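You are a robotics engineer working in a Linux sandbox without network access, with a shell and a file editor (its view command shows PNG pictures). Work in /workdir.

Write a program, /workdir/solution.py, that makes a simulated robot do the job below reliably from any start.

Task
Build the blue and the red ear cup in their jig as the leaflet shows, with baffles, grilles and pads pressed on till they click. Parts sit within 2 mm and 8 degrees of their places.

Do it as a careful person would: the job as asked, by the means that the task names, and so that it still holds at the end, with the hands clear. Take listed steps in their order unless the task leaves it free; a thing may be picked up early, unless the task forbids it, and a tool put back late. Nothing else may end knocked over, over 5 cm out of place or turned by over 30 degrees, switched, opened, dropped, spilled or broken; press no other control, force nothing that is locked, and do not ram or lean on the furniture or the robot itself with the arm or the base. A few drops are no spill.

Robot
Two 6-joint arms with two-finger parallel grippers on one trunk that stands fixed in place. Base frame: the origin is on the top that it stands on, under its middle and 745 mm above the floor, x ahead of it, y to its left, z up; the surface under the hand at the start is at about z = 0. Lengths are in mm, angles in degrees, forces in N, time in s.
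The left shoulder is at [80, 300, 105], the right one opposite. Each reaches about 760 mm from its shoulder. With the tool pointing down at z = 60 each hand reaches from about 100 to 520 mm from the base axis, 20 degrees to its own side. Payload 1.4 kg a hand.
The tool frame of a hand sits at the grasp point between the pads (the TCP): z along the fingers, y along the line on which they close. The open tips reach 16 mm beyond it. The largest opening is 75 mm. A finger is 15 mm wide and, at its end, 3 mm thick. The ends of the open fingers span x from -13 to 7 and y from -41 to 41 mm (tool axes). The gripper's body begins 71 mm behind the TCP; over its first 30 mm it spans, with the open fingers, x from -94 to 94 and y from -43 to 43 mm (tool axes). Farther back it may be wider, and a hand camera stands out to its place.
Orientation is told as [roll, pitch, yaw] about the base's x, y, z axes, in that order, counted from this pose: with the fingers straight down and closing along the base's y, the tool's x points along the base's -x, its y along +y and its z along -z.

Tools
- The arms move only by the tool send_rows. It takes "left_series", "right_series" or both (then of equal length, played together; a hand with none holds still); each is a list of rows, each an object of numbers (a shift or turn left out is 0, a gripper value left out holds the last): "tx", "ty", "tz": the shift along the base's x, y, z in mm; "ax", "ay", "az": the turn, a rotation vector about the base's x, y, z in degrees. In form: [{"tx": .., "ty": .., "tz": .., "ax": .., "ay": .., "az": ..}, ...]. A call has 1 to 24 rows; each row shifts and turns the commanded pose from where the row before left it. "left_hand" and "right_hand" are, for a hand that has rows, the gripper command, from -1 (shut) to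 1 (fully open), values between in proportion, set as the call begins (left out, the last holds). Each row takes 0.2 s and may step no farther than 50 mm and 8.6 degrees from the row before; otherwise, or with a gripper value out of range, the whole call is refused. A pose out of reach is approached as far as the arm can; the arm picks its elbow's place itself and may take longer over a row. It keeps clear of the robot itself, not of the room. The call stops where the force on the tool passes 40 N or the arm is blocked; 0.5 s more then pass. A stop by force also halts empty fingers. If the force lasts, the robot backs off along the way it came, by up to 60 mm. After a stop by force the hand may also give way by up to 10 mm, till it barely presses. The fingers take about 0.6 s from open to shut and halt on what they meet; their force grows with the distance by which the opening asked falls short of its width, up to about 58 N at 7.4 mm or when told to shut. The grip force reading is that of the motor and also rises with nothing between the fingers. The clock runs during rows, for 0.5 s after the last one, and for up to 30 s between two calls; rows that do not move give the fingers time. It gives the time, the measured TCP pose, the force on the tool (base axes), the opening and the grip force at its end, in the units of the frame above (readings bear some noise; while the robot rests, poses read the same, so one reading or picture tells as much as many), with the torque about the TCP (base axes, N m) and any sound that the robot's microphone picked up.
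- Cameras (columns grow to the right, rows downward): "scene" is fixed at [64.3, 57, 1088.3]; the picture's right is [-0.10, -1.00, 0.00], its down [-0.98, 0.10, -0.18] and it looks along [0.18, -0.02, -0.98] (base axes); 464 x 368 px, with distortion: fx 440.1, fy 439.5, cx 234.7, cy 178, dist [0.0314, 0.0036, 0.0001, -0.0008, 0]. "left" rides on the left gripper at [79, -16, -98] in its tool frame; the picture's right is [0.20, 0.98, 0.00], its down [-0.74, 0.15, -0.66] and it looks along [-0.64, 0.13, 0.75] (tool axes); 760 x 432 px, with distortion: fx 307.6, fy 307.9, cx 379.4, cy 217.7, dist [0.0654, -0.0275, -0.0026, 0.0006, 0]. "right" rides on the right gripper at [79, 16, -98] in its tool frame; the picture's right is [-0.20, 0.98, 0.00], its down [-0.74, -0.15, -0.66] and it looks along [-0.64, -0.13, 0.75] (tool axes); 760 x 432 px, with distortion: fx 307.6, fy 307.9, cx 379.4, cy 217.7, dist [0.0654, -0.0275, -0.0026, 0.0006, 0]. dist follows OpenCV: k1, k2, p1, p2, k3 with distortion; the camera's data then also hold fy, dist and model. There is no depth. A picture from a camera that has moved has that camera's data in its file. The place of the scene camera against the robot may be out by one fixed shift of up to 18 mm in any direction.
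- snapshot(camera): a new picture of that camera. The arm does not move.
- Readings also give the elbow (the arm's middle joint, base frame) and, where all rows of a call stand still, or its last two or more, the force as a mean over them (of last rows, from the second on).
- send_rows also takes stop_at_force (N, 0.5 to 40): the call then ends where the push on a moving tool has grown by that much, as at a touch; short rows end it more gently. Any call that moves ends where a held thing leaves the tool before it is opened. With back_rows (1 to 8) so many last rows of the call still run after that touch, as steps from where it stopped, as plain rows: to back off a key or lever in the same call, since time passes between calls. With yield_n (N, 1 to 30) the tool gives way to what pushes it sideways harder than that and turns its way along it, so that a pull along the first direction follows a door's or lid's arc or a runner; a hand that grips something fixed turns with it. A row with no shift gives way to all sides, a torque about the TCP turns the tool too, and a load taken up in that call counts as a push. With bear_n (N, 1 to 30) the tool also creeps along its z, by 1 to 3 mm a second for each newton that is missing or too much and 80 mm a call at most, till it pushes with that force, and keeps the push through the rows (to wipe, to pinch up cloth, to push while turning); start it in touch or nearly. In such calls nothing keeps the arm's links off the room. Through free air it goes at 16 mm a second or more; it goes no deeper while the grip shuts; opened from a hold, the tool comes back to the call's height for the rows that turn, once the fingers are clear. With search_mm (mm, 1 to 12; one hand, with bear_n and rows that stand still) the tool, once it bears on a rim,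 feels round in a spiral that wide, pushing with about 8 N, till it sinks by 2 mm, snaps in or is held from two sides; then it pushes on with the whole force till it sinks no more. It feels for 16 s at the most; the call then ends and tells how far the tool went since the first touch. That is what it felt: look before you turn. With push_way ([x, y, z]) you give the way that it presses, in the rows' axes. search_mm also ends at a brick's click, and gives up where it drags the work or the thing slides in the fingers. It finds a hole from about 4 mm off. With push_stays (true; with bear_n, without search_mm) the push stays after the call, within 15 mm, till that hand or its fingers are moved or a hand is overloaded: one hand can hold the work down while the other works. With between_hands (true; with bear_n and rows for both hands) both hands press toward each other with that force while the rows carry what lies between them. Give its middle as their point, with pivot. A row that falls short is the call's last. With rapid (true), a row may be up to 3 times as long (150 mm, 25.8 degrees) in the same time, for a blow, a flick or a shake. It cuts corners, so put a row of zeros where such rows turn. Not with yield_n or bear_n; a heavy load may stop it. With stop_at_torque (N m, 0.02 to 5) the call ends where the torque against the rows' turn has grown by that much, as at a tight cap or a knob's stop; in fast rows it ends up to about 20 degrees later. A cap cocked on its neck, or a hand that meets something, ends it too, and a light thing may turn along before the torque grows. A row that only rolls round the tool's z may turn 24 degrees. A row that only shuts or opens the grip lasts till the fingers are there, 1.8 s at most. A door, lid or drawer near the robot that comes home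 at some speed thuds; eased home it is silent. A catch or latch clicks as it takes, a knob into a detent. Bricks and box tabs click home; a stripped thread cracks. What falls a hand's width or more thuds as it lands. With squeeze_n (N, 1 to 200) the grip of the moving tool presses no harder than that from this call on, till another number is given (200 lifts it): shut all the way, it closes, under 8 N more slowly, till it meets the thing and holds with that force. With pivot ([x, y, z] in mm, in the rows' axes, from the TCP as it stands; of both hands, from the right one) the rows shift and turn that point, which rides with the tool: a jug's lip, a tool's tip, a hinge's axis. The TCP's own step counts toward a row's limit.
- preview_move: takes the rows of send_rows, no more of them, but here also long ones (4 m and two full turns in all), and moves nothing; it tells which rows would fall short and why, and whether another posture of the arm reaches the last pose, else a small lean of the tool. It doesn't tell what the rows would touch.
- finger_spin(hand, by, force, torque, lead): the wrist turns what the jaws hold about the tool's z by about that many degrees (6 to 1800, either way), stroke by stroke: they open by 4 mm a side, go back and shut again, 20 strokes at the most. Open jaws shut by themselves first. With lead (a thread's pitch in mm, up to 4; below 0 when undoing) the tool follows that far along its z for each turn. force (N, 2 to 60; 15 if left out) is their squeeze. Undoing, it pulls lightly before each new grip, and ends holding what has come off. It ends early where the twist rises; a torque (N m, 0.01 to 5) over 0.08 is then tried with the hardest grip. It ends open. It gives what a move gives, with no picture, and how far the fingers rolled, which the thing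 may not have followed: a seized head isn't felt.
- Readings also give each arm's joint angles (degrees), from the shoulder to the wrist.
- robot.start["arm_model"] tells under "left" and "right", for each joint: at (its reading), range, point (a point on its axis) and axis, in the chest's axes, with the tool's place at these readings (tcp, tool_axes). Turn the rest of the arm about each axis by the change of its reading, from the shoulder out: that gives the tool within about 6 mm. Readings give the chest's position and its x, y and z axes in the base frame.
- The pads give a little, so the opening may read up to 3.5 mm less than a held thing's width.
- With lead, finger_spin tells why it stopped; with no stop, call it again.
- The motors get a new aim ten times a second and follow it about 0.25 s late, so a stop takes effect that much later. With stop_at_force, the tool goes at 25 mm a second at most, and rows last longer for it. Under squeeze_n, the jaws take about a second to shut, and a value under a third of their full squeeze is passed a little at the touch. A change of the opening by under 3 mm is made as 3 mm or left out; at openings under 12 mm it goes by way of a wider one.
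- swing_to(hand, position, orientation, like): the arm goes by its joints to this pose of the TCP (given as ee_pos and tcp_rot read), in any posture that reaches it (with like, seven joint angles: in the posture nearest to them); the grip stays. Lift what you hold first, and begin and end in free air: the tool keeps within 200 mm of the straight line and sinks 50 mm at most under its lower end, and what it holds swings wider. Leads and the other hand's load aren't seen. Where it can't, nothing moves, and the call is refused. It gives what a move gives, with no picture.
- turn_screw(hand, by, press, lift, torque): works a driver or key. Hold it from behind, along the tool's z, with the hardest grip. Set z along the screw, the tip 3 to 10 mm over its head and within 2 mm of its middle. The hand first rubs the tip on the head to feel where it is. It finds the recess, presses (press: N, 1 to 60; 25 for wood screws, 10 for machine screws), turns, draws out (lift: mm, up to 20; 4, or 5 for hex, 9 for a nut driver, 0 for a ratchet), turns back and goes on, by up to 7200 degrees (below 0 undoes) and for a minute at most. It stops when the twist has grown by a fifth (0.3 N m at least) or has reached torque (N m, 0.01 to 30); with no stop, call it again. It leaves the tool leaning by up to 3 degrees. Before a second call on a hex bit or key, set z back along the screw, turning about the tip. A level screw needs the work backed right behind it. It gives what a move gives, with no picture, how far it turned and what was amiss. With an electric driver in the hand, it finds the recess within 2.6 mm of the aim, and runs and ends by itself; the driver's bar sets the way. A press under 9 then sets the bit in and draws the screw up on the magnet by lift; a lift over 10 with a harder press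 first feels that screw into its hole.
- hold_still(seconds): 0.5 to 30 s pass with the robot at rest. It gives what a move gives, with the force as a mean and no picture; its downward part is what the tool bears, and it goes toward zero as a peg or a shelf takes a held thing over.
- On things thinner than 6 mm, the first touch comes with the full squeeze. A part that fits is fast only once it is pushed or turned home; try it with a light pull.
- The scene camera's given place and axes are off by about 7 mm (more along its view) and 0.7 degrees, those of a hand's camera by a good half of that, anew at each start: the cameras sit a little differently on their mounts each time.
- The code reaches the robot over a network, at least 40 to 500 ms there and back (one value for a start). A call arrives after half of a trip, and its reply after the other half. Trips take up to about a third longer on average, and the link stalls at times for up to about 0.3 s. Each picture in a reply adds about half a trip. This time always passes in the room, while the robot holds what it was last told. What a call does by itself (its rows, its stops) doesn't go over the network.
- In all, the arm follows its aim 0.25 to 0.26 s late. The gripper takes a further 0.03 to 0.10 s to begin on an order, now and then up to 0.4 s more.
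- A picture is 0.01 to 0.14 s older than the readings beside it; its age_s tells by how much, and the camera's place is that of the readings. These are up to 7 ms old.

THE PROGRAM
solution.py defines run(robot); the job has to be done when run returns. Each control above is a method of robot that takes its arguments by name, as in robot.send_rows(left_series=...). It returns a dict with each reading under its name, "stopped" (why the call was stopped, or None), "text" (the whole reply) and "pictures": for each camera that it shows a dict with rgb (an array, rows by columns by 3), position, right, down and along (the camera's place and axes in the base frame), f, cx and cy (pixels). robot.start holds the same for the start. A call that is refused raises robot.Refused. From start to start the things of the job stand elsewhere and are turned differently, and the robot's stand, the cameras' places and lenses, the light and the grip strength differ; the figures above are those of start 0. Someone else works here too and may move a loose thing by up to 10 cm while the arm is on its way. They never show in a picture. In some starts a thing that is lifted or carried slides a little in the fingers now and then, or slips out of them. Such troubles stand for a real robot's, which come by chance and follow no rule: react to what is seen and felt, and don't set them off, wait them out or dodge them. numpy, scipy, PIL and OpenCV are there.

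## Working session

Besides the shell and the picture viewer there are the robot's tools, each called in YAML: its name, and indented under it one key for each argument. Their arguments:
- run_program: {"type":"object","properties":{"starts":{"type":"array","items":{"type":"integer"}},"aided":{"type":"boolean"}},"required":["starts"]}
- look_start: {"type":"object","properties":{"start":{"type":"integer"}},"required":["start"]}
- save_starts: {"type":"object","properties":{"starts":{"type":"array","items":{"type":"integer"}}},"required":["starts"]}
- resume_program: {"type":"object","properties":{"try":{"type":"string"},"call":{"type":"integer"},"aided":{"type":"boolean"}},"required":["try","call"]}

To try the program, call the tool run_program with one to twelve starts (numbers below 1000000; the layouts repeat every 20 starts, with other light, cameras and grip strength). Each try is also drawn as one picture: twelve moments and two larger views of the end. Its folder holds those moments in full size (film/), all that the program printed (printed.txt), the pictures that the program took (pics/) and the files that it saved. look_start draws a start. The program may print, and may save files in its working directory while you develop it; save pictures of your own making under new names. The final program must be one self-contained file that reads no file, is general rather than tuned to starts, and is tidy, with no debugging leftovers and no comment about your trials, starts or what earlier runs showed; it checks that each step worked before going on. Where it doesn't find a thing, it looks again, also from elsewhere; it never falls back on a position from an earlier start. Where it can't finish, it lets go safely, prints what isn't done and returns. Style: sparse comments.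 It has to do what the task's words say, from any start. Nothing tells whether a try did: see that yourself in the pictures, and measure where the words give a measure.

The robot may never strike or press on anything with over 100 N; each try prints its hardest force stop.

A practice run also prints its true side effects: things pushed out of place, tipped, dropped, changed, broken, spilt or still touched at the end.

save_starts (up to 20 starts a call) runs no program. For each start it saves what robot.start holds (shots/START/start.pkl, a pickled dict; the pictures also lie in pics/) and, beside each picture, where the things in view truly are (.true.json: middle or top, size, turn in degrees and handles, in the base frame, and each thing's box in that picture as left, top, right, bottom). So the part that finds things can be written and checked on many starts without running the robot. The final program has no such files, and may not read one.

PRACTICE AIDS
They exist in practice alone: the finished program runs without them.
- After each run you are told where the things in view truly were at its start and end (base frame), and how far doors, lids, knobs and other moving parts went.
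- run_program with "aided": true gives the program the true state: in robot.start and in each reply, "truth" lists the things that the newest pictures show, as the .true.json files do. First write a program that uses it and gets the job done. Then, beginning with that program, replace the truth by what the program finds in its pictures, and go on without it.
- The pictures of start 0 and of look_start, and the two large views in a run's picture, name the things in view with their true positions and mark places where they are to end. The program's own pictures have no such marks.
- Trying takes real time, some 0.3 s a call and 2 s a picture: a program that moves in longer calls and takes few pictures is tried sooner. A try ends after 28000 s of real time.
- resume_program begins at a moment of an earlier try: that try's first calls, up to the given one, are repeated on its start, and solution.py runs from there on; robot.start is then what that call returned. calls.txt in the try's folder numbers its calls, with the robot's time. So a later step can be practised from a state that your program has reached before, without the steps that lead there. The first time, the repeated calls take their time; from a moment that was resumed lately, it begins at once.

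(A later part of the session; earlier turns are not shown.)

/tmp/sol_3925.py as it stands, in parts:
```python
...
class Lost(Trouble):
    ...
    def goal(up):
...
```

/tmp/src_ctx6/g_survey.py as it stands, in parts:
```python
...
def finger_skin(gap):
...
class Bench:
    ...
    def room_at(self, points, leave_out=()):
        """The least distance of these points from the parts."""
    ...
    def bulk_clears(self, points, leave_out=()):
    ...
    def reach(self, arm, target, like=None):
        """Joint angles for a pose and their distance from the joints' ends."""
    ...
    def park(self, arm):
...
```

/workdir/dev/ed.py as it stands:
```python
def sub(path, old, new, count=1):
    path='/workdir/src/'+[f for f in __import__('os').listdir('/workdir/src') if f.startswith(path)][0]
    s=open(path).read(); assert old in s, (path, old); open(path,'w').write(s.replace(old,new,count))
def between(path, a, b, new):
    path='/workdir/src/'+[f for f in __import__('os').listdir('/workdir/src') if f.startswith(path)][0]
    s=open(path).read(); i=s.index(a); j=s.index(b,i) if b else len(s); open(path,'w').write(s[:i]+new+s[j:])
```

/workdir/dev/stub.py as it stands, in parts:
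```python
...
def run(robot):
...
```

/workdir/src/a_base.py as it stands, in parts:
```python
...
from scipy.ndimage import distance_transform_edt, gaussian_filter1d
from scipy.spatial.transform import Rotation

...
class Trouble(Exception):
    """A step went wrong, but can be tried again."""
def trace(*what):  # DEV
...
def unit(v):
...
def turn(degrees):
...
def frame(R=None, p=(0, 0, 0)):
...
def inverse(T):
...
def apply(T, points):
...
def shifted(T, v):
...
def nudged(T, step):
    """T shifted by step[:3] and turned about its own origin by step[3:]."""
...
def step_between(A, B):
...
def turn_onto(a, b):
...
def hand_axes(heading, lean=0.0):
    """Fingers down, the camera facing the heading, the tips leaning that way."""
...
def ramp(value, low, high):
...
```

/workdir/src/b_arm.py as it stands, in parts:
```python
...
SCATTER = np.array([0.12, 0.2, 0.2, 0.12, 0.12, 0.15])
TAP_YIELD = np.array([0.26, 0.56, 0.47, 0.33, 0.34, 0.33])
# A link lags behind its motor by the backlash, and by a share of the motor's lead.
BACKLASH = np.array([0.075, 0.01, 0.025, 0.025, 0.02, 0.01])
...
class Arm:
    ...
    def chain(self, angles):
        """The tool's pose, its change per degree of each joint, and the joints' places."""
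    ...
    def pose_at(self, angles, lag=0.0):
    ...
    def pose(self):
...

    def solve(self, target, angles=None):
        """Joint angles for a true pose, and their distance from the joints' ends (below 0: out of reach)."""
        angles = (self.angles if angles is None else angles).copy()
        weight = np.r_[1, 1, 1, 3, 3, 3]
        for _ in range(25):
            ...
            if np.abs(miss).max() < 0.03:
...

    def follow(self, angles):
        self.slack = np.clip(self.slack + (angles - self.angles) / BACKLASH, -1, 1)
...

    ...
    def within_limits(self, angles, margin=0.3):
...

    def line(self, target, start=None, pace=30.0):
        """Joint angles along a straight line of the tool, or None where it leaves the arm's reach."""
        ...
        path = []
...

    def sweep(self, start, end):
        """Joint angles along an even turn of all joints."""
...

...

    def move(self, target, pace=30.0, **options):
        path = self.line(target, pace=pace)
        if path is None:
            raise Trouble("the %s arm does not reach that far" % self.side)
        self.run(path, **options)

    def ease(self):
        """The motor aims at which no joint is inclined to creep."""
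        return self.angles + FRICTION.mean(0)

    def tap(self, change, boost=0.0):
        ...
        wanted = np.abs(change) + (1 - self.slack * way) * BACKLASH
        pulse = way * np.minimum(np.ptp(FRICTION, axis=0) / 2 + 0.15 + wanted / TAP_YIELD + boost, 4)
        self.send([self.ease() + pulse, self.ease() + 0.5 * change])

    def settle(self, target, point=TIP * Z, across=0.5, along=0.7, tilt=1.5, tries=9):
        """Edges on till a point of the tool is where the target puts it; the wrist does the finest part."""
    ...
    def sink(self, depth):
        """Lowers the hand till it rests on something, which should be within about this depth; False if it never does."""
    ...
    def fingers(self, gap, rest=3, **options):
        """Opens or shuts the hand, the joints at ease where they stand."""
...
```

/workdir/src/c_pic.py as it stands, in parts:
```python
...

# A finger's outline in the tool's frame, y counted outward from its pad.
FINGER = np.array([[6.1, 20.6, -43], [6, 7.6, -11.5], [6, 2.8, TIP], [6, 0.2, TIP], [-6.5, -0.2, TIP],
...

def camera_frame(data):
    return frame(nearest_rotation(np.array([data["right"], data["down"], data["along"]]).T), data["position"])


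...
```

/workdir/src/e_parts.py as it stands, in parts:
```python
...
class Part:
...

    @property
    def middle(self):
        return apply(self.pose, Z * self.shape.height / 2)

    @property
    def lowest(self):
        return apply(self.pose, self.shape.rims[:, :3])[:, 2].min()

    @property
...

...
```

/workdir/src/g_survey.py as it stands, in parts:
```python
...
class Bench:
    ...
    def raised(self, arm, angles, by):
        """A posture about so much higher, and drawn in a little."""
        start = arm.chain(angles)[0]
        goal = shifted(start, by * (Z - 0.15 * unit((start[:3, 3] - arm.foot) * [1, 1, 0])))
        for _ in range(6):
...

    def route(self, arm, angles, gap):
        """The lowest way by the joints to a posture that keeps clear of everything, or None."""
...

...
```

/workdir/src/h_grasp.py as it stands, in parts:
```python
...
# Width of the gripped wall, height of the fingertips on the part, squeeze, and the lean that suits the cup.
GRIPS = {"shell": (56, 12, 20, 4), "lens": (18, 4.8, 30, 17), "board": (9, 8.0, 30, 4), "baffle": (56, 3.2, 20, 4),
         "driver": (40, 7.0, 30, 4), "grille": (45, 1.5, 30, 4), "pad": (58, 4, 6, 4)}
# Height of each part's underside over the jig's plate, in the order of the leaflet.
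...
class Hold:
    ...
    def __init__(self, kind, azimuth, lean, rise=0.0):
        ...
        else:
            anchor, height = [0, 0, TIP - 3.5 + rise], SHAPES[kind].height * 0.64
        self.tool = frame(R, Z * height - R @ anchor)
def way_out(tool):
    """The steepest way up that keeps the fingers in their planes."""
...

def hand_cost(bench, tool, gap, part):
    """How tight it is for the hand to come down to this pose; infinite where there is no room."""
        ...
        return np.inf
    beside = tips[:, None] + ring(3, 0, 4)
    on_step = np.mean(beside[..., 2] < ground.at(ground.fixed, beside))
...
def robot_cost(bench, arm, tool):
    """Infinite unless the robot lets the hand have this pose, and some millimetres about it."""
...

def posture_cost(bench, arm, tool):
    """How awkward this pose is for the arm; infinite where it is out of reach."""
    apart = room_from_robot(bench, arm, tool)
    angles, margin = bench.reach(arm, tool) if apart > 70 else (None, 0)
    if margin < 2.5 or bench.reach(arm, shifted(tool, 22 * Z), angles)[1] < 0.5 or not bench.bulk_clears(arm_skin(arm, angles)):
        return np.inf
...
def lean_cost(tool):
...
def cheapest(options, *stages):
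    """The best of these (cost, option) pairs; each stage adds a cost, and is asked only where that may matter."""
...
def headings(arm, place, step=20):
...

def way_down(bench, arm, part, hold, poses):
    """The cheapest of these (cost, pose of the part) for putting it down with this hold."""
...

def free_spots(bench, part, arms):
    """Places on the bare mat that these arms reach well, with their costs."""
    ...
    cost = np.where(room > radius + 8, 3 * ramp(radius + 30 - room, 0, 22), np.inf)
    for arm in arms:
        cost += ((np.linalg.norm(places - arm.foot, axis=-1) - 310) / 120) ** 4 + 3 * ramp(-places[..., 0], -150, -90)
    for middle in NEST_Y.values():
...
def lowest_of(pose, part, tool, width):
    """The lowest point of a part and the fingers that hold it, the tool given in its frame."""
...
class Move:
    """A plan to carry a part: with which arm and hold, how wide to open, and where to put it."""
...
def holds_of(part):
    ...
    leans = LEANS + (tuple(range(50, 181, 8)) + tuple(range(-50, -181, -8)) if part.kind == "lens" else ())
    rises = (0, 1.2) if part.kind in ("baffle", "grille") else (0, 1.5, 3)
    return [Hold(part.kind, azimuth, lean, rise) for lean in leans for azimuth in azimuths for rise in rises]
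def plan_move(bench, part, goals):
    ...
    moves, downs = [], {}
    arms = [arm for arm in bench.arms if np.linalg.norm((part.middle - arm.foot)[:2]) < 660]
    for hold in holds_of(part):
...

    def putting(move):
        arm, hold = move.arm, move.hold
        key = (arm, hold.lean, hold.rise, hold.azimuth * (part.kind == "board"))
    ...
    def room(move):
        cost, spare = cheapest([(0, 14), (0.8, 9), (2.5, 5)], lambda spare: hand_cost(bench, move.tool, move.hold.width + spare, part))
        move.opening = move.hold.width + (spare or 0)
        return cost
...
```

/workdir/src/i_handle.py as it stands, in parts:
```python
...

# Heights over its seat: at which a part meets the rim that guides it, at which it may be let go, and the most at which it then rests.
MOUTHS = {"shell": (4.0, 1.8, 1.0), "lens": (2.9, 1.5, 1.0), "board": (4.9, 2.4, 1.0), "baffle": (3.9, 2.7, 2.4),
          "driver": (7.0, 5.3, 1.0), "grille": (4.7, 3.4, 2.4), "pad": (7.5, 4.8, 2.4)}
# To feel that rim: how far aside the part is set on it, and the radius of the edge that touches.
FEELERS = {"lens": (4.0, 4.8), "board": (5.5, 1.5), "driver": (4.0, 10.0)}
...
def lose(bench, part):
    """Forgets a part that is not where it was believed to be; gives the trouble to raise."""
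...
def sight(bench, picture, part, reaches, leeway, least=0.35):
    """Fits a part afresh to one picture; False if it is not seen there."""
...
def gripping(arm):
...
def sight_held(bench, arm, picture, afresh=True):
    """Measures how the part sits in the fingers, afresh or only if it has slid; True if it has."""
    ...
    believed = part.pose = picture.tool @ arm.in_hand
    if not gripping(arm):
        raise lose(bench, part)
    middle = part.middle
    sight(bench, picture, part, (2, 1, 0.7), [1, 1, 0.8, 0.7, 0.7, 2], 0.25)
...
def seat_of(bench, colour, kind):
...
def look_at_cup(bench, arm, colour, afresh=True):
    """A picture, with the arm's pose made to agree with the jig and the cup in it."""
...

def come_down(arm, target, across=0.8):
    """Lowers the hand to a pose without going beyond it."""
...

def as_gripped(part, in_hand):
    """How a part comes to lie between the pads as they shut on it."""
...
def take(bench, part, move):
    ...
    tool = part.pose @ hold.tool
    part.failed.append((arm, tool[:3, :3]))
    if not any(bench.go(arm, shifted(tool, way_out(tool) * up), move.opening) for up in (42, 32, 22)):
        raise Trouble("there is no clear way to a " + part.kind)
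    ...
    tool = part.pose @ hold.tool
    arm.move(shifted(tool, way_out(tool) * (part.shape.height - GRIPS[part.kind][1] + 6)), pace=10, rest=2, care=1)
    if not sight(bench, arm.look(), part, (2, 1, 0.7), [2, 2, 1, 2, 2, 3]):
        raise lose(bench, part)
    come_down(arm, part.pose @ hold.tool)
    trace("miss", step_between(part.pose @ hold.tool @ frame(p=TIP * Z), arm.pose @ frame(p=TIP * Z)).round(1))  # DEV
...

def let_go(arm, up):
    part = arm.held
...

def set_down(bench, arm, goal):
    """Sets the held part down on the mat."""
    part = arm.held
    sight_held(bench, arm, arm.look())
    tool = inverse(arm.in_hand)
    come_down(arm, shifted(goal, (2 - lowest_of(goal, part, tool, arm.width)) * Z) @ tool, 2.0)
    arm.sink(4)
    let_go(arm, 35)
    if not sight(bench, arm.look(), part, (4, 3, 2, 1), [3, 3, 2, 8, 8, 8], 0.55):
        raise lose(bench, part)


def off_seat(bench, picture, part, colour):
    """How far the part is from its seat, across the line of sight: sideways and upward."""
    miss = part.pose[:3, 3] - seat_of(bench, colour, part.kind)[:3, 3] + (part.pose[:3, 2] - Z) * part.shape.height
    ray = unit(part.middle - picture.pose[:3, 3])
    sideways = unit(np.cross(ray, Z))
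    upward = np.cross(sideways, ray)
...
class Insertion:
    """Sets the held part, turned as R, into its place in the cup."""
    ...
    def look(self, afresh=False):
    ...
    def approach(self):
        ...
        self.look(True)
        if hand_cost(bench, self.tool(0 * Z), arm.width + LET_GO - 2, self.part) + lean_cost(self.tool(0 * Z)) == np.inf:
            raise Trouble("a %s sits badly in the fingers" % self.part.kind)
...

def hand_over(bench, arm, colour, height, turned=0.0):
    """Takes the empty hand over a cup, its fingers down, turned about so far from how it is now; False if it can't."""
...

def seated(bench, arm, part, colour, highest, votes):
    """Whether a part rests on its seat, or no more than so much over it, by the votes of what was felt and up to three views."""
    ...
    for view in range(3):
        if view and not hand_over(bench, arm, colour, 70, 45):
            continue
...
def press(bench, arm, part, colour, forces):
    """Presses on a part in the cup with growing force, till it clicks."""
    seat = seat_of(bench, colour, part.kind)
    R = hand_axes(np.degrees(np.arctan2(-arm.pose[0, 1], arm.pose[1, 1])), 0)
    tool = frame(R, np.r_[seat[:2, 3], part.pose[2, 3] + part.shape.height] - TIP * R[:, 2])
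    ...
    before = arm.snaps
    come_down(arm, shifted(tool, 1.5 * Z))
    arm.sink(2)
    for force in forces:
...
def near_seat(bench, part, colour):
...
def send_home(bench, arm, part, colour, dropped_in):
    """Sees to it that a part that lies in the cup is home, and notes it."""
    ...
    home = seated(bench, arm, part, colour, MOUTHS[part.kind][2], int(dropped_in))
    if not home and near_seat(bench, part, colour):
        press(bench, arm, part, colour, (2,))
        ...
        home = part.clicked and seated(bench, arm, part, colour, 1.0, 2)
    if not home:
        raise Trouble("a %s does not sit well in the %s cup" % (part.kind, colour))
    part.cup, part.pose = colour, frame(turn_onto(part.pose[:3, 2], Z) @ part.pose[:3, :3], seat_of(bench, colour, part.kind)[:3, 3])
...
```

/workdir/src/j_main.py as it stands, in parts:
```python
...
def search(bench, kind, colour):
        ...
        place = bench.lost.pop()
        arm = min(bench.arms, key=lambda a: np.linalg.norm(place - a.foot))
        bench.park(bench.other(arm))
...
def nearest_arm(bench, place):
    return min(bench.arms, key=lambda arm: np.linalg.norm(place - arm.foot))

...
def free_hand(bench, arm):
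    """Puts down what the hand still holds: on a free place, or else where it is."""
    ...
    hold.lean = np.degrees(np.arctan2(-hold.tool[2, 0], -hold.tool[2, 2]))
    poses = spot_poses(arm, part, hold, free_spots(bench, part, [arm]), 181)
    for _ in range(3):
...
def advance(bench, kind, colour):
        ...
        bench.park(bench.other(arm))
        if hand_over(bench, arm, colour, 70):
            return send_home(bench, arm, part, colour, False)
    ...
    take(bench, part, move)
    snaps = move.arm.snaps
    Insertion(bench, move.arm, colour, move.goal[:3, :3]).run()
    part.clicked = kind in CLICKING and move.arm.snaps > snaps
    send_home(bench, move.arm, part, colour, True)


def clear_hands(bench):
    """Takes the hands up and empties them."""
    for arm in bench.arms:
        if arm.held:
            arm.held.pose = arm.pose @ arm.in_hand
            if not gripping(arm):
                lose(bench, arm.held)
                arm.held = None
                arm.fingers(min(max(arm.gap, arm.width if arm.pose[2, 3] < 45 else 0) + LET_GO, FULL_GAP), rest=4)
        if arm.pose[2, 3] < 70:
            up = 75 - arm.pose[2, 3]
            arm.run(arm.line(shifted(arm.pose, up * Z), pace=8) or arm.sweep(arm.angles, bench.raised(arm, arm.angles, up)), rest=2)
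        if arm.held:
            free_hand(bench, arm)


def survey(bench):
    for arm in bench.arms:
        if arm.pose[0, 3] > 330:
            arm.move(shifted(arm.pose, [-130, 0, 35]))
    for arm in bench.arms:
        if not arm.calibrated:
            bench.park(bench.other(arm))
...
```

View /tmp/v.png

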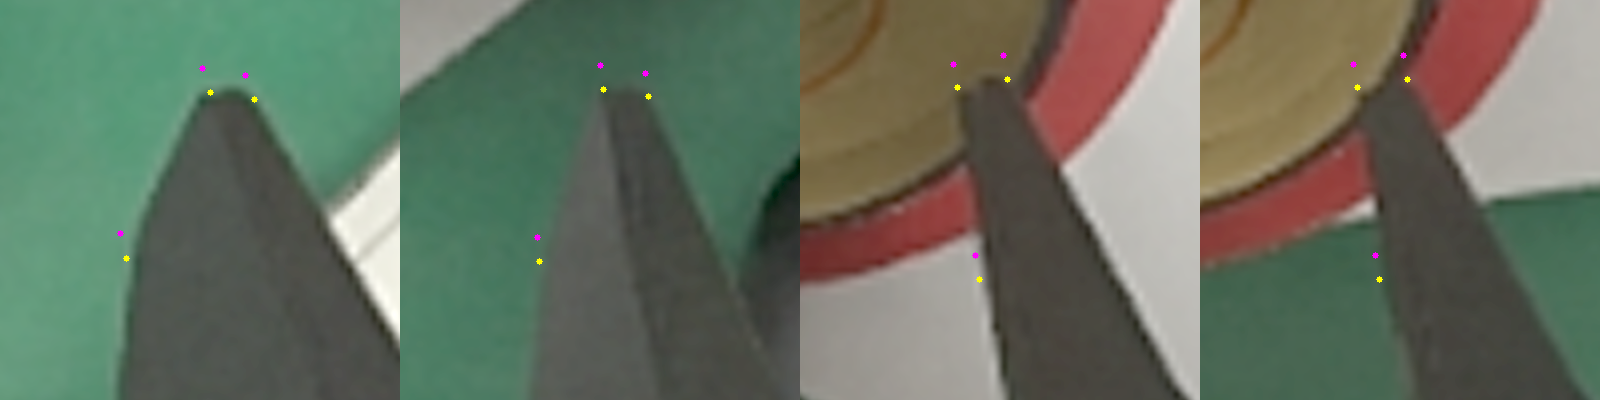

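```bash
cd /workdir && cp -r src /tmp/src_ctx7 && cat > /tmp/e.py <<'E'
from ed import *
# tool frame
between('c','# A finger\'s outline','def camera_frame','''# A finger's outline as it shows, in the tool's frame, y counted outward from its pad.
FINGER = np.array([[6.1, 20.6, -45.3], [6, 7.6, -13.8], [6, 2.8, 13.7], [6, 0.2, 13.7], [-6.5, -0.2, 13.7],
                   [-46.7, 1.8, -32.3]])
FINGER_ROOT = np.array([[6.1, 24, -60.3], [6.1, 2, -60.3], [-30, 24, -60.3], [-70, 3, -52.3], [-46.7, 12, -32.3],
                        [-6.5, 2.8, 13.7]])


''')
sub('a','from scipy.spatial','from scipy.optimize import lsq_linear\nfrom scipy.spatial')
# arm
sub('b','TAP_YIELD = np.array([0.26, 0.56, 0.47, 0.33, 0.34, 0.33])','TAP_YIELD = np.array([0.26, 0.56, 0.47, 0.33, 0.34, 0.33])\nTAP_LIMIT = np.array([3.2, 3.2, 3.2, 4, 4, 4])')
sub('b','+ boost, 4)','+ boost, TAP_LIMIT)')
sub('b','''    def follow(self, angles):''','''    def nearest(self, target, angles):
        """Joint angles that come nearest to a pose; at the joints' ends the tool leans rather than strays."""
        weight, angles = np.r_[1, 1, 1, 0.7, 0.7, 0.7], self.within_limits(angles, 1.3)
        for _ in range(12):
            miss = step_between(self.pose_at(angles), target) * weight
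            J = np.vstack([self.chain(angles)[1] * weight[:, None], 0.1 * np.eye(6)])
            change = lsq_linear(J, np.r_[miss, np.zeros(6)], self.limits + [[1.2], [-1.2]] - angles, "bvls").x
            angles = angles + change * min(1, 15 / (np.abs(change).max() + 1e-9))
            if np.abs(change).max() < 0.01:
                break
        return angles

    def follow(self, angles):''')
between('b','    def line(self, target','    def sweep(','')
between('b','    def move(self, target','    def ease(','''    def move(self, target, pace=30.0, **options):
        """Takes the tool along a straight line."""
        begin, path = self.pose_at(self.angles), [self.angles]
        step = step_between(begin, target)
        count = int(max(np.linalg.norm(step[:3]) / pace, np.linalg.norm(step[3:]) / 6)) + 1
        for i in range(count):
            path.append(self.nearest(nudged(begin, step * (i + 1) / count), path[-1]))
        self.run(path[1:], **options)

''')
sub('b','''    def solve(self, target, angles=None):''','''    @property
    def heading(self):
        return np.degrees(np.arctan2(-self.pose[0, 1], self.pose[1, 1]))

    def distance_to(self, place):
        return np.linalg.norm((place - self.foot)[:2])

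    def solve(self, target, angles):''')
sub('b','angles = (self.angles if angles is None else angles).copy()\n        weight = np.r_[1, 1, 1, 3, 3, 3]','weight, angles = np.r_[1, 1, 1, 3, 3, 3], angles.copy()')
between('g','        start = arm.chain(angles)[0]\n        goal','    def route','''        start = arm.pose_at(angles)
        return arm.nearest(shifted(start, by * (Z - 0.15 * unit((start[:3, 3] - arm.foot) * [1, 1, 0]))), angles)

''')
# grasps
sub('h','''"shell": (56, 12, 20, 4), "lens": (18, 4.8, 30, 17), "board": (9, 8.0, 30, 4), "baffle": (56, 3.2, 20, 4),
         "driver": (40, 7.0, 30, 4), "grille": (45, 1.5, 30, 4), "pad": (58, 4, 6, 4)}''','''"shell": (56, 10, 20, 4), "lens": (18, 3.0, 30, 17), "board": (9, 6.6, 30, 4), "baffle": (56, 1.1, 20, 4),
         "driver": (40, 6.2, 30, 4), "grille": (45, -0.5, 30, 4), "pad": (58, 2, 6, 4)}''')
sub('h','''LEANS =''','''# Heights over its seat: at which a part meets the rim that guides it, at which it may be let go, and the most at which it then rests.
MOUTHS = {"shell": (4.0, 1.8, 1.0), "lens": (2.9, 1.5, 1.0), "board": (4.9, 2.4, 1.0), "baffle": (3.9, 2.7, 2.4),
          "driver": (7.0, 5.0, 1.0), "grille": (4.7, 3.4, 2.4), "pad": (7.5, 4.8, 2.4)}
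LEANS =''')
between('i','# Heights over its seat','# To feel that rim','')
sub('i','# To feel that rim','# To feel the rim that guides a part')
sub('h','TIP - 3.5 + rise','TIP - 5 + rise')
between('h','def hand_cost','    beside = tips','''def hand_cost(bench, tool, gap, part, width=None):
    """How tight it is for the hand to come down to this pose, and to shut to this width; infinite where there is no room."""
    ground, tips = bench.ground, apply(tool, finger_skin(gap))
    swept = np.vstack([tips] + [apply(tool, finger_skin(less)) for less in np.arange(width or gap, gap, 4)])
    if np.min(swept[:, 2] - ground.at(ground.fixed, swept)) < 0.7 or not bench.bulk_clears(apply(tool, HAND_SKIN), [part]):
        return np.inf
    room = bench.room_at(np.vstack([swept] + [tips + way_out(tool) * up for up in (4, 9, 15)]), [part])
    if room < 1.0:
        return np.inf
''')
sub('h','''def posture_cost(bench, arm, tool):
    """How awkward this pose is for the arm; infinite where it is out of reach."""''','''def posture_cost(bench, arm, tool, rise=25):
    """How awkward this pose is for the arm; infinite where it, or the pose so far over it, is out of reach."""''')
sub('h','shifted(tool, 22 * Z), angles)[1] < 0.5','shifted(tool, rise * Z), angles)[1] < 2.5')
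between('h','def way_down','def free_spots','''def failure_cost(part, arm, tool):
    """What speaks against a pose, from the attempts that failed there."""
    steps = [step_between(pose, tool) for other, pose in part.failed if other is arm]
    return sum(1 + 2 * (np.linalg.norm(step[3:]) < 25) for step in steps if np.linalg.norm(step[:2]) < 25)


def way_down(bench, arm, part, hold, poses):
    """The cheapest of these (cost, pose of the part) for letting go of it with this hold."""
    return cheapest([(cost + lean_cost(pose @ hold.tool) + failure_cost(part, arm, pose @ hold.tool), pose) for cost, pose in poses],
                    lambda pose: hand_cost(bench, pose @ hold.tool, hold.width + LET_GO, part),
                    lambda pose: posture_cost(bench, arm, pose @ hold.tool, 45 if part.kind in ("lens", "board") else 30),
                    lambda pose: robot_cost(bench, arm, pose @ hold.tool))


def seat_poses(arm, part, hold, seat):
    seat, distance = shifted(seat, MOUTHS[part.kind][1] * Z), arm.distance_to(seat[:3, 3])
    cost = ((hold.lean - GRIPS[part.kind][3]) / 11) ** 2 + 6 * ramp(distance, 410, 510)
    if abs(hold.lean) > 41 or distance > 510:
        return []
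    if part.kind == "board":
        return [(cost, seat @ frame(turn(Z * yaw))) for yaw in (90, -90)]
    return [(cost + abs(twist) / 400, frame(turn(Z * (heading - hold.azimuth)), seat[:3, 3]))
            for twist, heading in headings(arm, seat[:3, 3])]


''')
sub('h','(0, 1.2) if part.kind in ("baffle", "grille") else (0, 1.5, 3)','(0, 1.8) if part.kind in ("baffle", "grille") else (0, 1.9, 3.8)')
sub('h','''    arms = [arm for arm in bench.arms if np.linalg.norm((part.middle - arm.foot)[:2]) < 660]''','''    arms = [arm for arm in bench.arms if arm.distance_to(part.middle) < 660]''')
between('h','        for arm in arms:\n            failures','\n    def putting','''        moves += [(lean_cost(tool) + 0.8 * hold.rise + failure_cost(part, arm, tool), Move(arm, hold, tool)) for arm in arms]
''')
sub('h','''        cost, spare = cheapest([(0, 14), (0.8, 9), (2.5, 5)], lambda spare: hand_cost(bench, move.tool, move.hold.width + spare, part))
        move.opening = move.hold.width + (spare or 0)''','''        width = move.hold.width
        cost, move.opening = cheapest([(0, width + 14), (0.8, width + 9), (2.5, width + 5)],
                                      lambda gap: hand_cost(bench, move.tool, gap, part, width))''')
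# handling
sub('i','''    if not gripping(arm):
        raise lose(bench, part)
    middle = part.middle''','''    if not gripping(arm):
        raise Trouble("a %s has slipped" % part.kind)
    middle = part.middle''')
between('i','def come_down','def as_gripped','''def come_down(arm, target, across, along):
    """Lowers the hand to a pose without going beyond it."""
    arm.move(shifted(target, 3 * Z), pace=8, rest=1, care=1)
    arm.settle(target, across=across, along=along)


''')
sub('i','part.failed.append((arm, tool[:3, :3]))','part.failed.append((arm, tool))')
sub('i','for up in (42, 32, 22)','for up in (40, 32, 24)')
sub('i','GRIPS[part.kind][1] + 6)','GRIPS[part.kind][1] + 4.5)')
between('i','    come_down(arm, part.pose @ hold.tool)','def let_go','''    come_down(arm, part.pose @ hold.tool, *((1.2, 0.9) if part.kind in ("shell", "pad") else (0.8, 0.5)))
    trace("miss", step_between(part.pose @ hold.tool @ frame(p=TIP * Z), arm.pose @ frame(p=TIP * Z)).round(1))  # DEV
    before, arm.held, arm.width = arm.pose, part, hold.width
    arm.in_hand = as_gripped(part, inverse(before) @ part.pose)
    arm.fingers(0, squeeze_n=GRIPS[part.kind][2], rest=7)
    trace("gripped", part.kind, hold.width, arm.gap)  # DEV
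    if gripping(arm) and np.linalg.norm((arm.pose - before)[:2, 3]) < 3.5:
        arm.move(shifted(arm.pose, 22 * Z), pace=8, rest=2)
    if (arm.pose - before)[2, 3] < 10:
        arm.held = None
        arm.fingers(move.opening, rest=4)
        raise Trouble("the fingers caught on something by a " + part.kind)
    sight_held(bench, arm, arm.look())
    part.failed.pop()
    part.checked = False


''')
between('i','def set_down','def off_seat','''def set_down(bench, arm, goal):
    """Sets the held part down on the mat."""
    part = arm.held
    sight_held(bench, arm, arm.look())
    tool = inverse(arm.in_hand)
    come_down(arm, shifted(goal, (3 - lowest_of(goal, part, tool, arm.width)) * Z) @ tool, 2.0, 1.0)
    arm.sink(4)
    let_go(arm, 35)
    picture, released = arm.look(), part.pose
    level = frame(turn_onto(released[:3, 2], Z) @ released[:3, :3], released[:3, 3] * [1, 1, 0])
    for part.pose in (released, level):
        if sight(bench, picture, part, (5, 3, 2, 1), [4, 4, 2, 8, 8, 8], 0.55):
            return
    raise lose(bench, part)


''')
sub('i','''        if hand_cost(bench, self.tool(0 * Z), arm.width + LET_GO - 2, self.part) + lean_cost(self.tool(0 * Z)) == np.inf:''',
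'''        tool = self.tool((self.engaged + 1) * Z)
        if hand_cost(bench, tool, arm.width + LET_GO - 2, self.part) + lean_cost(tool) == np.inf:''')
between('i','def hand_over','def seated','''def hand_over(bench, arm, colour, wanted):
    """Takes the empty hand over a cup, its fingers down and turned about as wanted; False if it can't."""
    place = seat_of(bench, colour, "shell")[:3, 3] + 68 * Z
    options = [(abs((heading - wanted + 90) % 180 - 90) / 15, frame(hand_axes(heading, 4), place))
               for _, heading in headings(arm, place)]
    tool = cheapest(options, lambda tool: posture_cost(bench, arm, tool, 0), lambda tool: robot_cost(bench, arm, tool))[1]
    return tool is not None and bench.go(arm, tool)


''')
sub('i','hand_over(bench, arm, colour, 70, 45)','hand_over(bench, arm, colour, arm.heading + 55)')
sub('i','''    R = hand_axes(np.degrees(np.arctan2(-arm.pose[0, 1], arm.pose[1, 1])), 0)''','''    R = hand_axes(arm.heading)''')
sub('i','''    come_down(arm, shifted(tool, 1.5 * Z))
    arm.sink(2)''','''    come_down(arm, shifted(tool, (2.5 + part.tilt / 4) * Z), 0.8, 1.3)
    arm.sink(3)''')
between('i','    if not home and near_seat','    if not home:\n','''    for forces in ((2, 4), (4, 8, 12)):
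        if not home and near_seat(bench, part, colour):
            # One finger is to meet the high side first.
            if part.tilt > 2 and hand_over(bench, arm, colour, np.degrees(np.arctan2(part.pose[1, 2], part.pose[0, 2])) + 90):
                look_at_cup(bench, arm, colour)
            press(bench, arm, part, colour, forces)
            home = seated(bench, arm, part, colour, MOUTHS[part.kind][2], 0)
    if home and part.kind in CLICKING:
        for attempt in range(2):
            if not part.clicked and (not attempt or hand_over(bench, arm, colour, arm.heading + 70)):
                if attempt:
                    look_at_cup(bench, arm, colour)
                press(bench, arm, part, colour, (5, 10, 15, 20, 25, 30, 35, 40))
        home = part.clicked and seated(bench, arm, part, colour, 1.0, 2)
''')
# job
sub('j','''        arm = min(bench.arms, key=lambda a: np.linalg.norm(place - a.foot))''','''        arm = nearest_arm(bench, place)''')
sub('j','key=lambda arm: np.linalg.norm(place - arm.foot))','key=lambda arm: arm.distance_to(place))')
sub('j','hand_over(bench, arm, colour, 70)','hand_over(bench, arm, colour, arm.heading)')
between('j','    snaps = move.arm.snaps','def survey','''    snaps = move.arm.snaps
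    part.failed.append((move.arm, move.goal @ move.hold.tool))
    Insertion(bench, move.arm, colour, move.goal[:3, :3]).run()
    part.clicked = kind in CLICKING and move.arm.snaps > snaps
    if move.arm.distance_to(seat[:3, 3]) < 420:
        send_home(bench, move.arm, part, colour, True)
    else:
        bench.park(move.arm)


def clear_hands(bench):
    """Takes the hands up and empties them."""
    for arm in bench.arms:
        if arm.held:
            arm.held.pose = arm.pose @ arm.in_hand
            arm.fingers(0, rest=5)
            if arm.gap < 1.5:
                lose(bench, arm.held)
                arm.held = None
            elif not gripping(arm):
                arm.width = arm.gap + 1.5
        if arm.pose[2, 3] < 70:
            arm.move(shifted(arm.pose, (75 - arm.pose[2, 3]) * Z), pace=8, rest=2)
        if arm.held:
            free_hand(bench, arm)


''')
sub('j','free_spots(bench, part, [arm]), 181)','free_spots(bench, part, [arm]), 181)')
E
PYTHONPATH=dev python /tmp/e.py && cat dev/t9.py && grep -n "\.line(\|\.solve(" src/*.py | grep -v linalg
```

```text
"""planning offline, previews assumed fine"""
import sys; sys.path.insert(0,'/workdir/dev')
import devtools as D, numpy as np, time
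np.set_printoptions(precision=1,suppress=True,linewidth=220)
m=D.load(); d=D.unpickle('025_start41'); b=d['bench']; n=[0]
def allowed(self,aims): n[0]+=1; return True
m.Arm.allowed=allowed
b.parts=D.truth_parts(m,D.layout_truth(1)); b.covered=[]
for p in b.parts: b.ground.account_for(p)
for p in b.parts:
    colour=p.colour or ('blue' if p.middle[1]>0 else 'red'); seat=m.seat_of(b,colour,p.kind); t=time.time(); n[0]=0
    c,mv=m.plan_move(b,p,lambda arm,hold:m.seat_poses(arm,p,hold,seat)); t1=time.time()
    c2,mv2=m.plan_aside(b,p,m.nearest_arm(b,seat[:3,3]))
    print(p.kind,p.middle,round(c,1),mv and (mv.arm.side,mv.hold.azimuth,mv.hold.lean,mv.hold.rise,mv.opening),'%.1fs'%(t1-t),round(c2,1),mv2 and mv2.goal[:3,3],'%.1fs'%(time.time()-t1),n)
src/c_pic.py:87:        strokes = [cv2.line(np.zeros((19, 19), np.uint8), (9 - x, 9 - y), (9 + x, 9 + y), 1)
src/g_survey.py:87:        return arm.solve(target, like)
```

```bash
cd /workdir && cat > /tmp/e.py <<'E'
from ed import *
sub('i','''    for part.pose in (released, level):
        if sight''','''    for guess in (released, level):
        part.pose = guess
        if sight''')
E
PYTHONPATH=dev python /tmp/e.py; ls surv; cat dev/mksurv.py dev/t7.py; python dev/t9.py; df -h /workdir | tail -1; du -sh runs
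```

```text
00_011_start0.pkl
01_025_start41.pkl
02_025_start42.pkl
03_012_start23.pkl
05_026_start45.pkl
06_012_start26.pkl
06_026_start46.pkl
07_026_start47.pkl
08_026_start48.pkl
15_012_start35.pkl
"""keeps only the survey of each run in /workdir/surv"""
import sys,glob,pickle,os; sys.path.insert(0,'/workdir/dev')
import devtools as D, numpy as np
m=D.load(); os.makedirs('/workdir/surv',exist_ok=True)
for run in sys.argv[1:]:
  for path in sorted(glob.glob(f'/workdir/runs/*{run}*/data.pkl')):
    name=path.split('/')[-2]; d=D.unpickle(name); b=d['bench']; n=int(name.split('start')[1]); P=b.pictures
    T=[]
    for ts in (d.get('truths') or [])[:len(P)]+[D.layout_truth(n)]:
        for t in ts or []:
            if t['name'] in D.KIND and not any(u['name']==t['name'] and np.linalg.norm(np.subtract(u['centre'],t['centre']))<15 for u in T): T.append(t)
    for arm in b.arms:
        arm.gains=np.ones(3,np.float32); m.balance_colours(arm,[p for p in P if p.arm is arm and p.jig_view is not None],b.jig); arm.local=np.eye(4); arm.held=None
    for p in P: p.update(); p.__dict__.pop('unspeckled',None)
    pickle.dump(dict(P=P,jig=b.jig,T=T),open(f'/workdir/surv/{n%20:02d}_{name}.pkl','wb')); print(name,len(P),len(T))
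"""t7.py [prefix..]: detection on the kept surveys"""
import sys,glob,pickle; sys.path.insert(0,'/workdir/dev')
import devtools as D, numpy as np, cv2, time
np.set_printoptions(precision=1,suppress=True,linewidth=220)
m=D.load(); verbose='-v' in sys.argv
for path in sorted(p for a in [a for a in sys.argv[1:] if a[0]!='-'] or [''] for p in glob.glob(f'/workdir/surv/{a}*')):
    d=pickle.load(open(path,'rb')); P,jig=d['P'],d['jig']; L=[]; m.trace=lambda *a: L.append(a)
    t0=time.time(); g=m.Ground(jig,P)
    wanted=[(k,c if k in('shell','baffle') else None) for k in m.SHAPES for c in('blue','red')]
    found=m.find_parts(wanted,P,g,[],(50,jig[1,3]-600),(720,jig[1,3]+600)); T=D.truth_parts(m,d['T']); out=[]
    if verbose:
        for a in L: print('   ',*a)
    for p in found:
        t=min([t for t in T if t.kind==p.kind],key=lambda t:np.linalg.norm(t.t['centre']-p.middle)); e=p.middle-t.t['centre']
        if np.linalg.norm(e)>4 or abs(p.tilt-t.t['tilt'])>8: out.append(f"BAD {p.kind} {p.agreement:.2f} {p.middle} e{e} t{p.tilt:.0f}/{t.t['tilt']}")
    false=[(a[4][0],a[1]) for a in L if a[0]=='fit' and a[4] and min(np.linalg.norm(a[4][1]-t.t['centre']) for t in T if t.kind==a[1])>10]
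    print(path.split('/')[-1][:-4],'%.0fs'%(time.time()-t0),len(found),'weakest %.2f %s'%min((p.agreement,p.kind) for p in found),'false %.2f %s'%max(false,default=(0,'')),*out,flush=True)
shell [114.  128.   12.1] 0.9 ('left', np.int64(45), 4, 0, 70) 1.3s 0.9 [190.  -58.1   1. ] 1.9s [0]
lens [507.  291.    5.5] 0.8 ('left', np.int64(165), 13, 0, 32) 0.6s 0.5 [150.   -8.1   1. ] 1.0s [1]
driver [201.  23.   6.] 0.4 ('left', np.int64(240), 4, 0, 54) 0.5s 0.3 [192.  -38.1   1. ] 0.8s [0]
shell [ 286.  -313.    18.1] 0.4 ('right', np.int64(180), 4, 0, 70) 1.0s 0.4 [ 256.  -540.1    1. ] 1.5s [0]
board [ 395. -130.    7.] 0.5 ('right', 90, 4, 0, 27) 0.2s 0.4 [ 272.  -526.1    1. ] 0.7s [0]
driver [ 500. -406.    6.] 0.8 ('right', np.int64(285), 4, 0, 54) 0.5s 0.5 [ 272.  -526.1    1. ] 1.0s [0]
baffle [399. 260.  18.] 0.4 ('left', np.int64(90), 4, 0, 70) 1.0s 0.5 [190.  -58.1   1. ] 1.9s [0]
grille [317.  265.   15.8] 0.4 ('left', np.int64(75), 4, 0, 59) 1.0s 0.4 [192.  -50.1   1.5] 1.5s [0]
pad [496.  220.    8.5] 0.4 ('left', np.int64(240), 4, 0, 72) 0.3s 0.6 [188.  -64.1   1. ] 1.0s [0]
baffle [ 399. -430.   18.] 0.4 ('right', np.int64(60), 4, 0, 70) 0.2s 0.4 [ 256.  -540.1    1. ] 0.7s [0]
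grille [ 317.  -435.    15.8] 0.4 ('right', np.int64(60), 4, 0, 59) 0.2s 0.3 [ 272.  -526.1    1.5] 0.7s [0]
pad [ 266. -219.   12.] 0.7 ('right', np.int64(0), 4, 0, 72) 2.0s 0.7 [ 256.  -540.1    1. ] 2.4s [0]
/dev/vda        252G  9.0G   73G  12% /
5.7G	runs
```

run_program:
  starts: [53,54,55,56]
  aided: true

```text
start 53: the program ran to its end; ended at 1332 s after 821 calls; force stops 0; side effects: none; picture: runs/028_start53/film.png
truly, at the start (base frame, mm): cup shell middle [199.0, 376.0, 12.0], turned 88.0 degrees; lamp lens middle [403.0, -12.0, 5.0], turned 2.0 degrees; round lamp board middle [288.0, -70.0, 15.0], turned -14.0 degrees; speaker driver middle [262.0, 186.0, 9.0], turned 9.0 degrees; cup shell middle [587.0, -249.0, 12.0], turned 85.0 degrees; lamp lens middle [313.0, 155.0, 11.0], turned 83.0 degrees; round lamp board middle [440.0, -125.0, 7.0], turned 72.0 degrees; speaker driver middle [514.0, -206.0, 6.0], turned 154.0 degrees; baffle ring middle [399.0, 310.0, 18.0], turned -90.0 degrees; speaker grille middle [317.0, 315.0, 16.0], turned -90.0 degrees; ear pad middle [430.0, 49.0, 8.0], turned 94.0 degrees; baffle ring middle [399.0, -380.0, 18.0], turned -90.0 degrees; speaker grille middle [317.0, -385.0, 16.0], turned -90.0 degrees; ear pad middle [425.0, -508.0, 8.0], turned -119.0 degrees; leaflet middle [600.0, 71.0, 133.0], turned -96.0 degrees; small pad carton middle [657.0, 445.0, 50.0], turned -92.0 degrees
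truly, at the end (base frame, mm): cup shell middle [297.0, 18.0, 20.0], turned 85.0 degrees; cup shell middle [296.0, -87.0, 20.0], turned 126.0 degrees; baffle ring middle [297.0, 18.0, 33.0], turned -138.0 degrees; speaker grille middle [297.0, 18.0, 41.0], turned -139.0 degrees; ear pad middle [297.0, 18.0, 46.0], turned 133.0 degrees; baffle ring middle [296.0, -87.0, 33.0], turned -35.0 degrees; speaker grille middle [296.0, -87.0, 41.0], turned -34.0 degrees; ear pad middle [296.0, -87.0, 46.0], turned -47.0 degrees; small pad carton middle [657.0, 445.0, 50.0], turned -92.0 degrees; leaflet middle [600.0, 71.0, 133.0], turned -96.0 degrees; small driver carton middle [657.0, -505.0, 50.0], turned -95.0 degrees
Both cups are built.

start 54: the program ran to its end; ended at 1025 s after 836 calls; force stops 0; side effects: none; picture: runs/028_start54/film.png
truly, at the start (base frame, mm): cup shell middle [450.0, 134.0, 17.0], turned -7.0 degrees; lamp lens middle [386.0, 250.0, 11.0], turned 21.0 degrees; round lamp board middle [166.0, 320.0, 7.0], turned -106.0 degrees; speaker driver middle [132.0, 207.0, 6.0], turned -21.0 degrees; cup shell middle [452.0, -26.0, 12.0], turned 61.0 degrees; lamp lens middle [199.0, -134.0, 5.0], turned 133.0 degrees; round lamp board middle [417.0, -137.0, 7.0], turned 70.0 degrees; speaker driver middle [468.0, 60.0, 6.0], turned -82.0 degrees; baffle ring middle [399.0, 310.0, 18.0], turned -90.0 degrees; speaker grille middle [317.0, 315.0, 16.0], turned -90.0 degrees; ear pad middle [385.0, 430.0, 8.0], turned 56.0 degrees; baffle ring middle [399.0, -380.0, 18.0], turned -90.0 degrees; speaker grille middle [319.0, -326.0, 12.0], turned -87.0 degrees; ear pad middle [240.0, -57.0, 15.0], turned 121.0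 degrees; small pad carton middle [657.0, 445.0, 50.0], turned -92.0 degrees; leaflet middle [619.0, -68.0, 133.0], turned -87.0 degrees
truly, at the end (base frame, mm): cup shell middle [297.0, 18.0, 20.0], turned 63.0 degrees; cup shell middle [296.0, -88.0, 20.0], turned 25.0 degrees; baffle ring middle [297.0, 18.0, 33.0], turned -140.0 degrees; speaker grille middle [297.0, 18.0, 41.0], turned -153.0 degrees; ear pad middle [297.0, 18.0, 46.0], turned -22.0 degrees; baffle ring middle [296.0, -88.0, 33.0], turned -33.0 degrees; speaker grille middle [296.0, -88.0, 41.0], turned -59.0 degrees; ear pad middle [296.0, -88.0, 46.0], turned 145.0 degrees; small pad carton middle [657.0, 445.0, 50.0], turned -92.0 degrees; small driver carton middle [657.0, -505.0, 50.0], turned -95.0 degrees; leaflet middle [619.0, -68.0, 133.0], turned -87.0 degrees
Trying again: the right arm was stopped (stopped in row 5 (right hand): the held thing left the tool; the commanded pose is now the measured one)
Both cups are built.

start 55: the program ran to its end; ended at 1067 s after 885 calls; force stops 0; side effects: none; picture: runs/028_start55/film.png
truly, at the start (base frame, mm): cup shell middle [282.0, 179.0, 18.0], turned 7.0 degrees; lamp lens middle [350.0, -58.0, 5.0], turned -98.0 degrees; round lamp board middle [421.0, 132.0, 7.0], turned -90.0 degrees; speaker driver middle [297.0, 107.0, 14.0], turned 25.0 degrees; cup shell middle [439.0, 44.0, 12.0], turned -41.0 degrees; lamp lens middle [357.0, 38.0, 9.0], turned 87.0 degrees; round lamp board middle [469.0, -34.0, 7.0], turned 136.0 degrees; speaker driver middle [289.0, -47.0, 10.0], turned 177.0 degrees; baffle ring middle [399.0, 410.0, 18.0], turned -90.0 degrees; speaker grille middle [317.0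, 415.0, 16.0], turned -90.0 degrees; ear pad middle [358.0, 321.0, 14.0], turned -48.0 degrees; baffle ring middle [399.0, -280.0, 18.0], turned -90.0 degrees; speaker grille middle [317.0, -285.0, 16.0], turned -90.0 degrees; ear pad middle [462.0, -188.0, 12.0], turned 97.0 degrees; small driver carton middle [657.0, -405.0, 50.0], turned -95.0 degrees; leaflet middle [613.0, 34.0, 133.0], turned -92.0 degrees
truly, at the end (base frame, mm): cup shell middle [296.0, 118.0, 20.0], turned 45.0 degrees; cup shell middle [297.0, 12.0, 20.0], turned -90.0 degrees; baffle ring middle [296.0, 118.0, 33.0], turned -145.0 degrees; speaker grille middle [296.0, 118.0, 41.0], turned -157.0 degrees; ear pad middle [296.0, 118.0, 46.0], turned -86.0 degrees; baffle ring middle [297.0, 12.0, 33.0], turned -38.0 degrees; speaker grille middle [297.0, 12.0, 41.0], turned -51.0 degrees; ear pad middle [297.0, 12.0, 46.0], turned 18.0 degrees; small driver carton middle [657.0, -405.0, 50.0], turned -95.0 degrees
Both cups are built.

start 56: the program ran to its end; ended at 1068 s after 788 calls; force stops 0; side effects: none; picture: runs/028_start56/film.png
truly, at the start (base frame, mm): cup shell middle [153.0, 186.0, 12.0], turned -116.0 degrees; lamp lens middle [388.0, -3.0, 5.0], turned -7.0 degrees; round lamp board middle [216.0, 315.0, 7.0], turned -156.0 degrees; speaker driver middle [545.0, 218.0, 6.0], turned 155.0 degrees; cup shell middle [152.0, -101.0, 12.0], turned -68.0 degrees; lamp lens middle [418.0, -52.0, 5.0], turned 146.0 degrees; round lamp board middle [430.0, -110.0, 7.0], turned -152.0 degrees; speaker driver middle [450.0, 17.0, 6.0], turned 106.0 degrees; baffle ring middle [398.0, 310.0, 18.0], turned -85.0 degrees; speaker grille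 middle [363.0, 207.0, 10.0], turned -79.0 degrees; ear pad middle [200.0, 91.0, 8.0], turned -48.0 degrees; baffle ring middle [399.0, -380.0, 18.0], turned -90.0 degrees; speaker grille middle [314.0, -287.0, 10.0], turned -84.0 degrees; ear pad middle [390.0, -232.0, 14.0], turned -166.0 degrees; small pad carton middle [657.0, 445.0, 50.0], turned -92.0 degrees; leaflet middle [614.0, -66.0, 133.0], turned -92.0 degrees
truly, at the end (base frame, mm): cup shell middle [296.0, 17.0, 20.0], turned 164.0 degrees; cup shell middle [297.0, -88.0, 20.0], turned -56.0 degrees; speaker driver middle [298.0, -88.0, 36.0], turned 118.0 degrees; baffle ring middle [296.0, 17.0, 33.0], turned -133.0 degrees; speaker grille middle [296.0, 17.0, 41.0], turned -112.0 degrees; ear pad middle [200.0, 91.0, 8.0], turned -48.0 degrees; baffle ring middle [297.0, -88.0, 33.0], turned -34.0 degrees; speaker grille middle [314.0, -287.0, 10.0], turned -84.0 degrees; ear pad middle [390.0, -232.0, 14.0], turned -166.0 degrees; leaflet middle [614.0, -66.0, 133.0], turned -92.0 degrees; small driver carton middle [657.0, -505.0, 50.0], turned -95.0 degrees; small pad carton middle [657.0, 445.0, 50.0], turned -92.0 degrees
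Trying again: a board is not where it was
Trying again: a grille is not where it was
Trying again: a grille is not where it was
Trying again: a grille is not where it was
Trying again: a grille is not where it was
EXC
```

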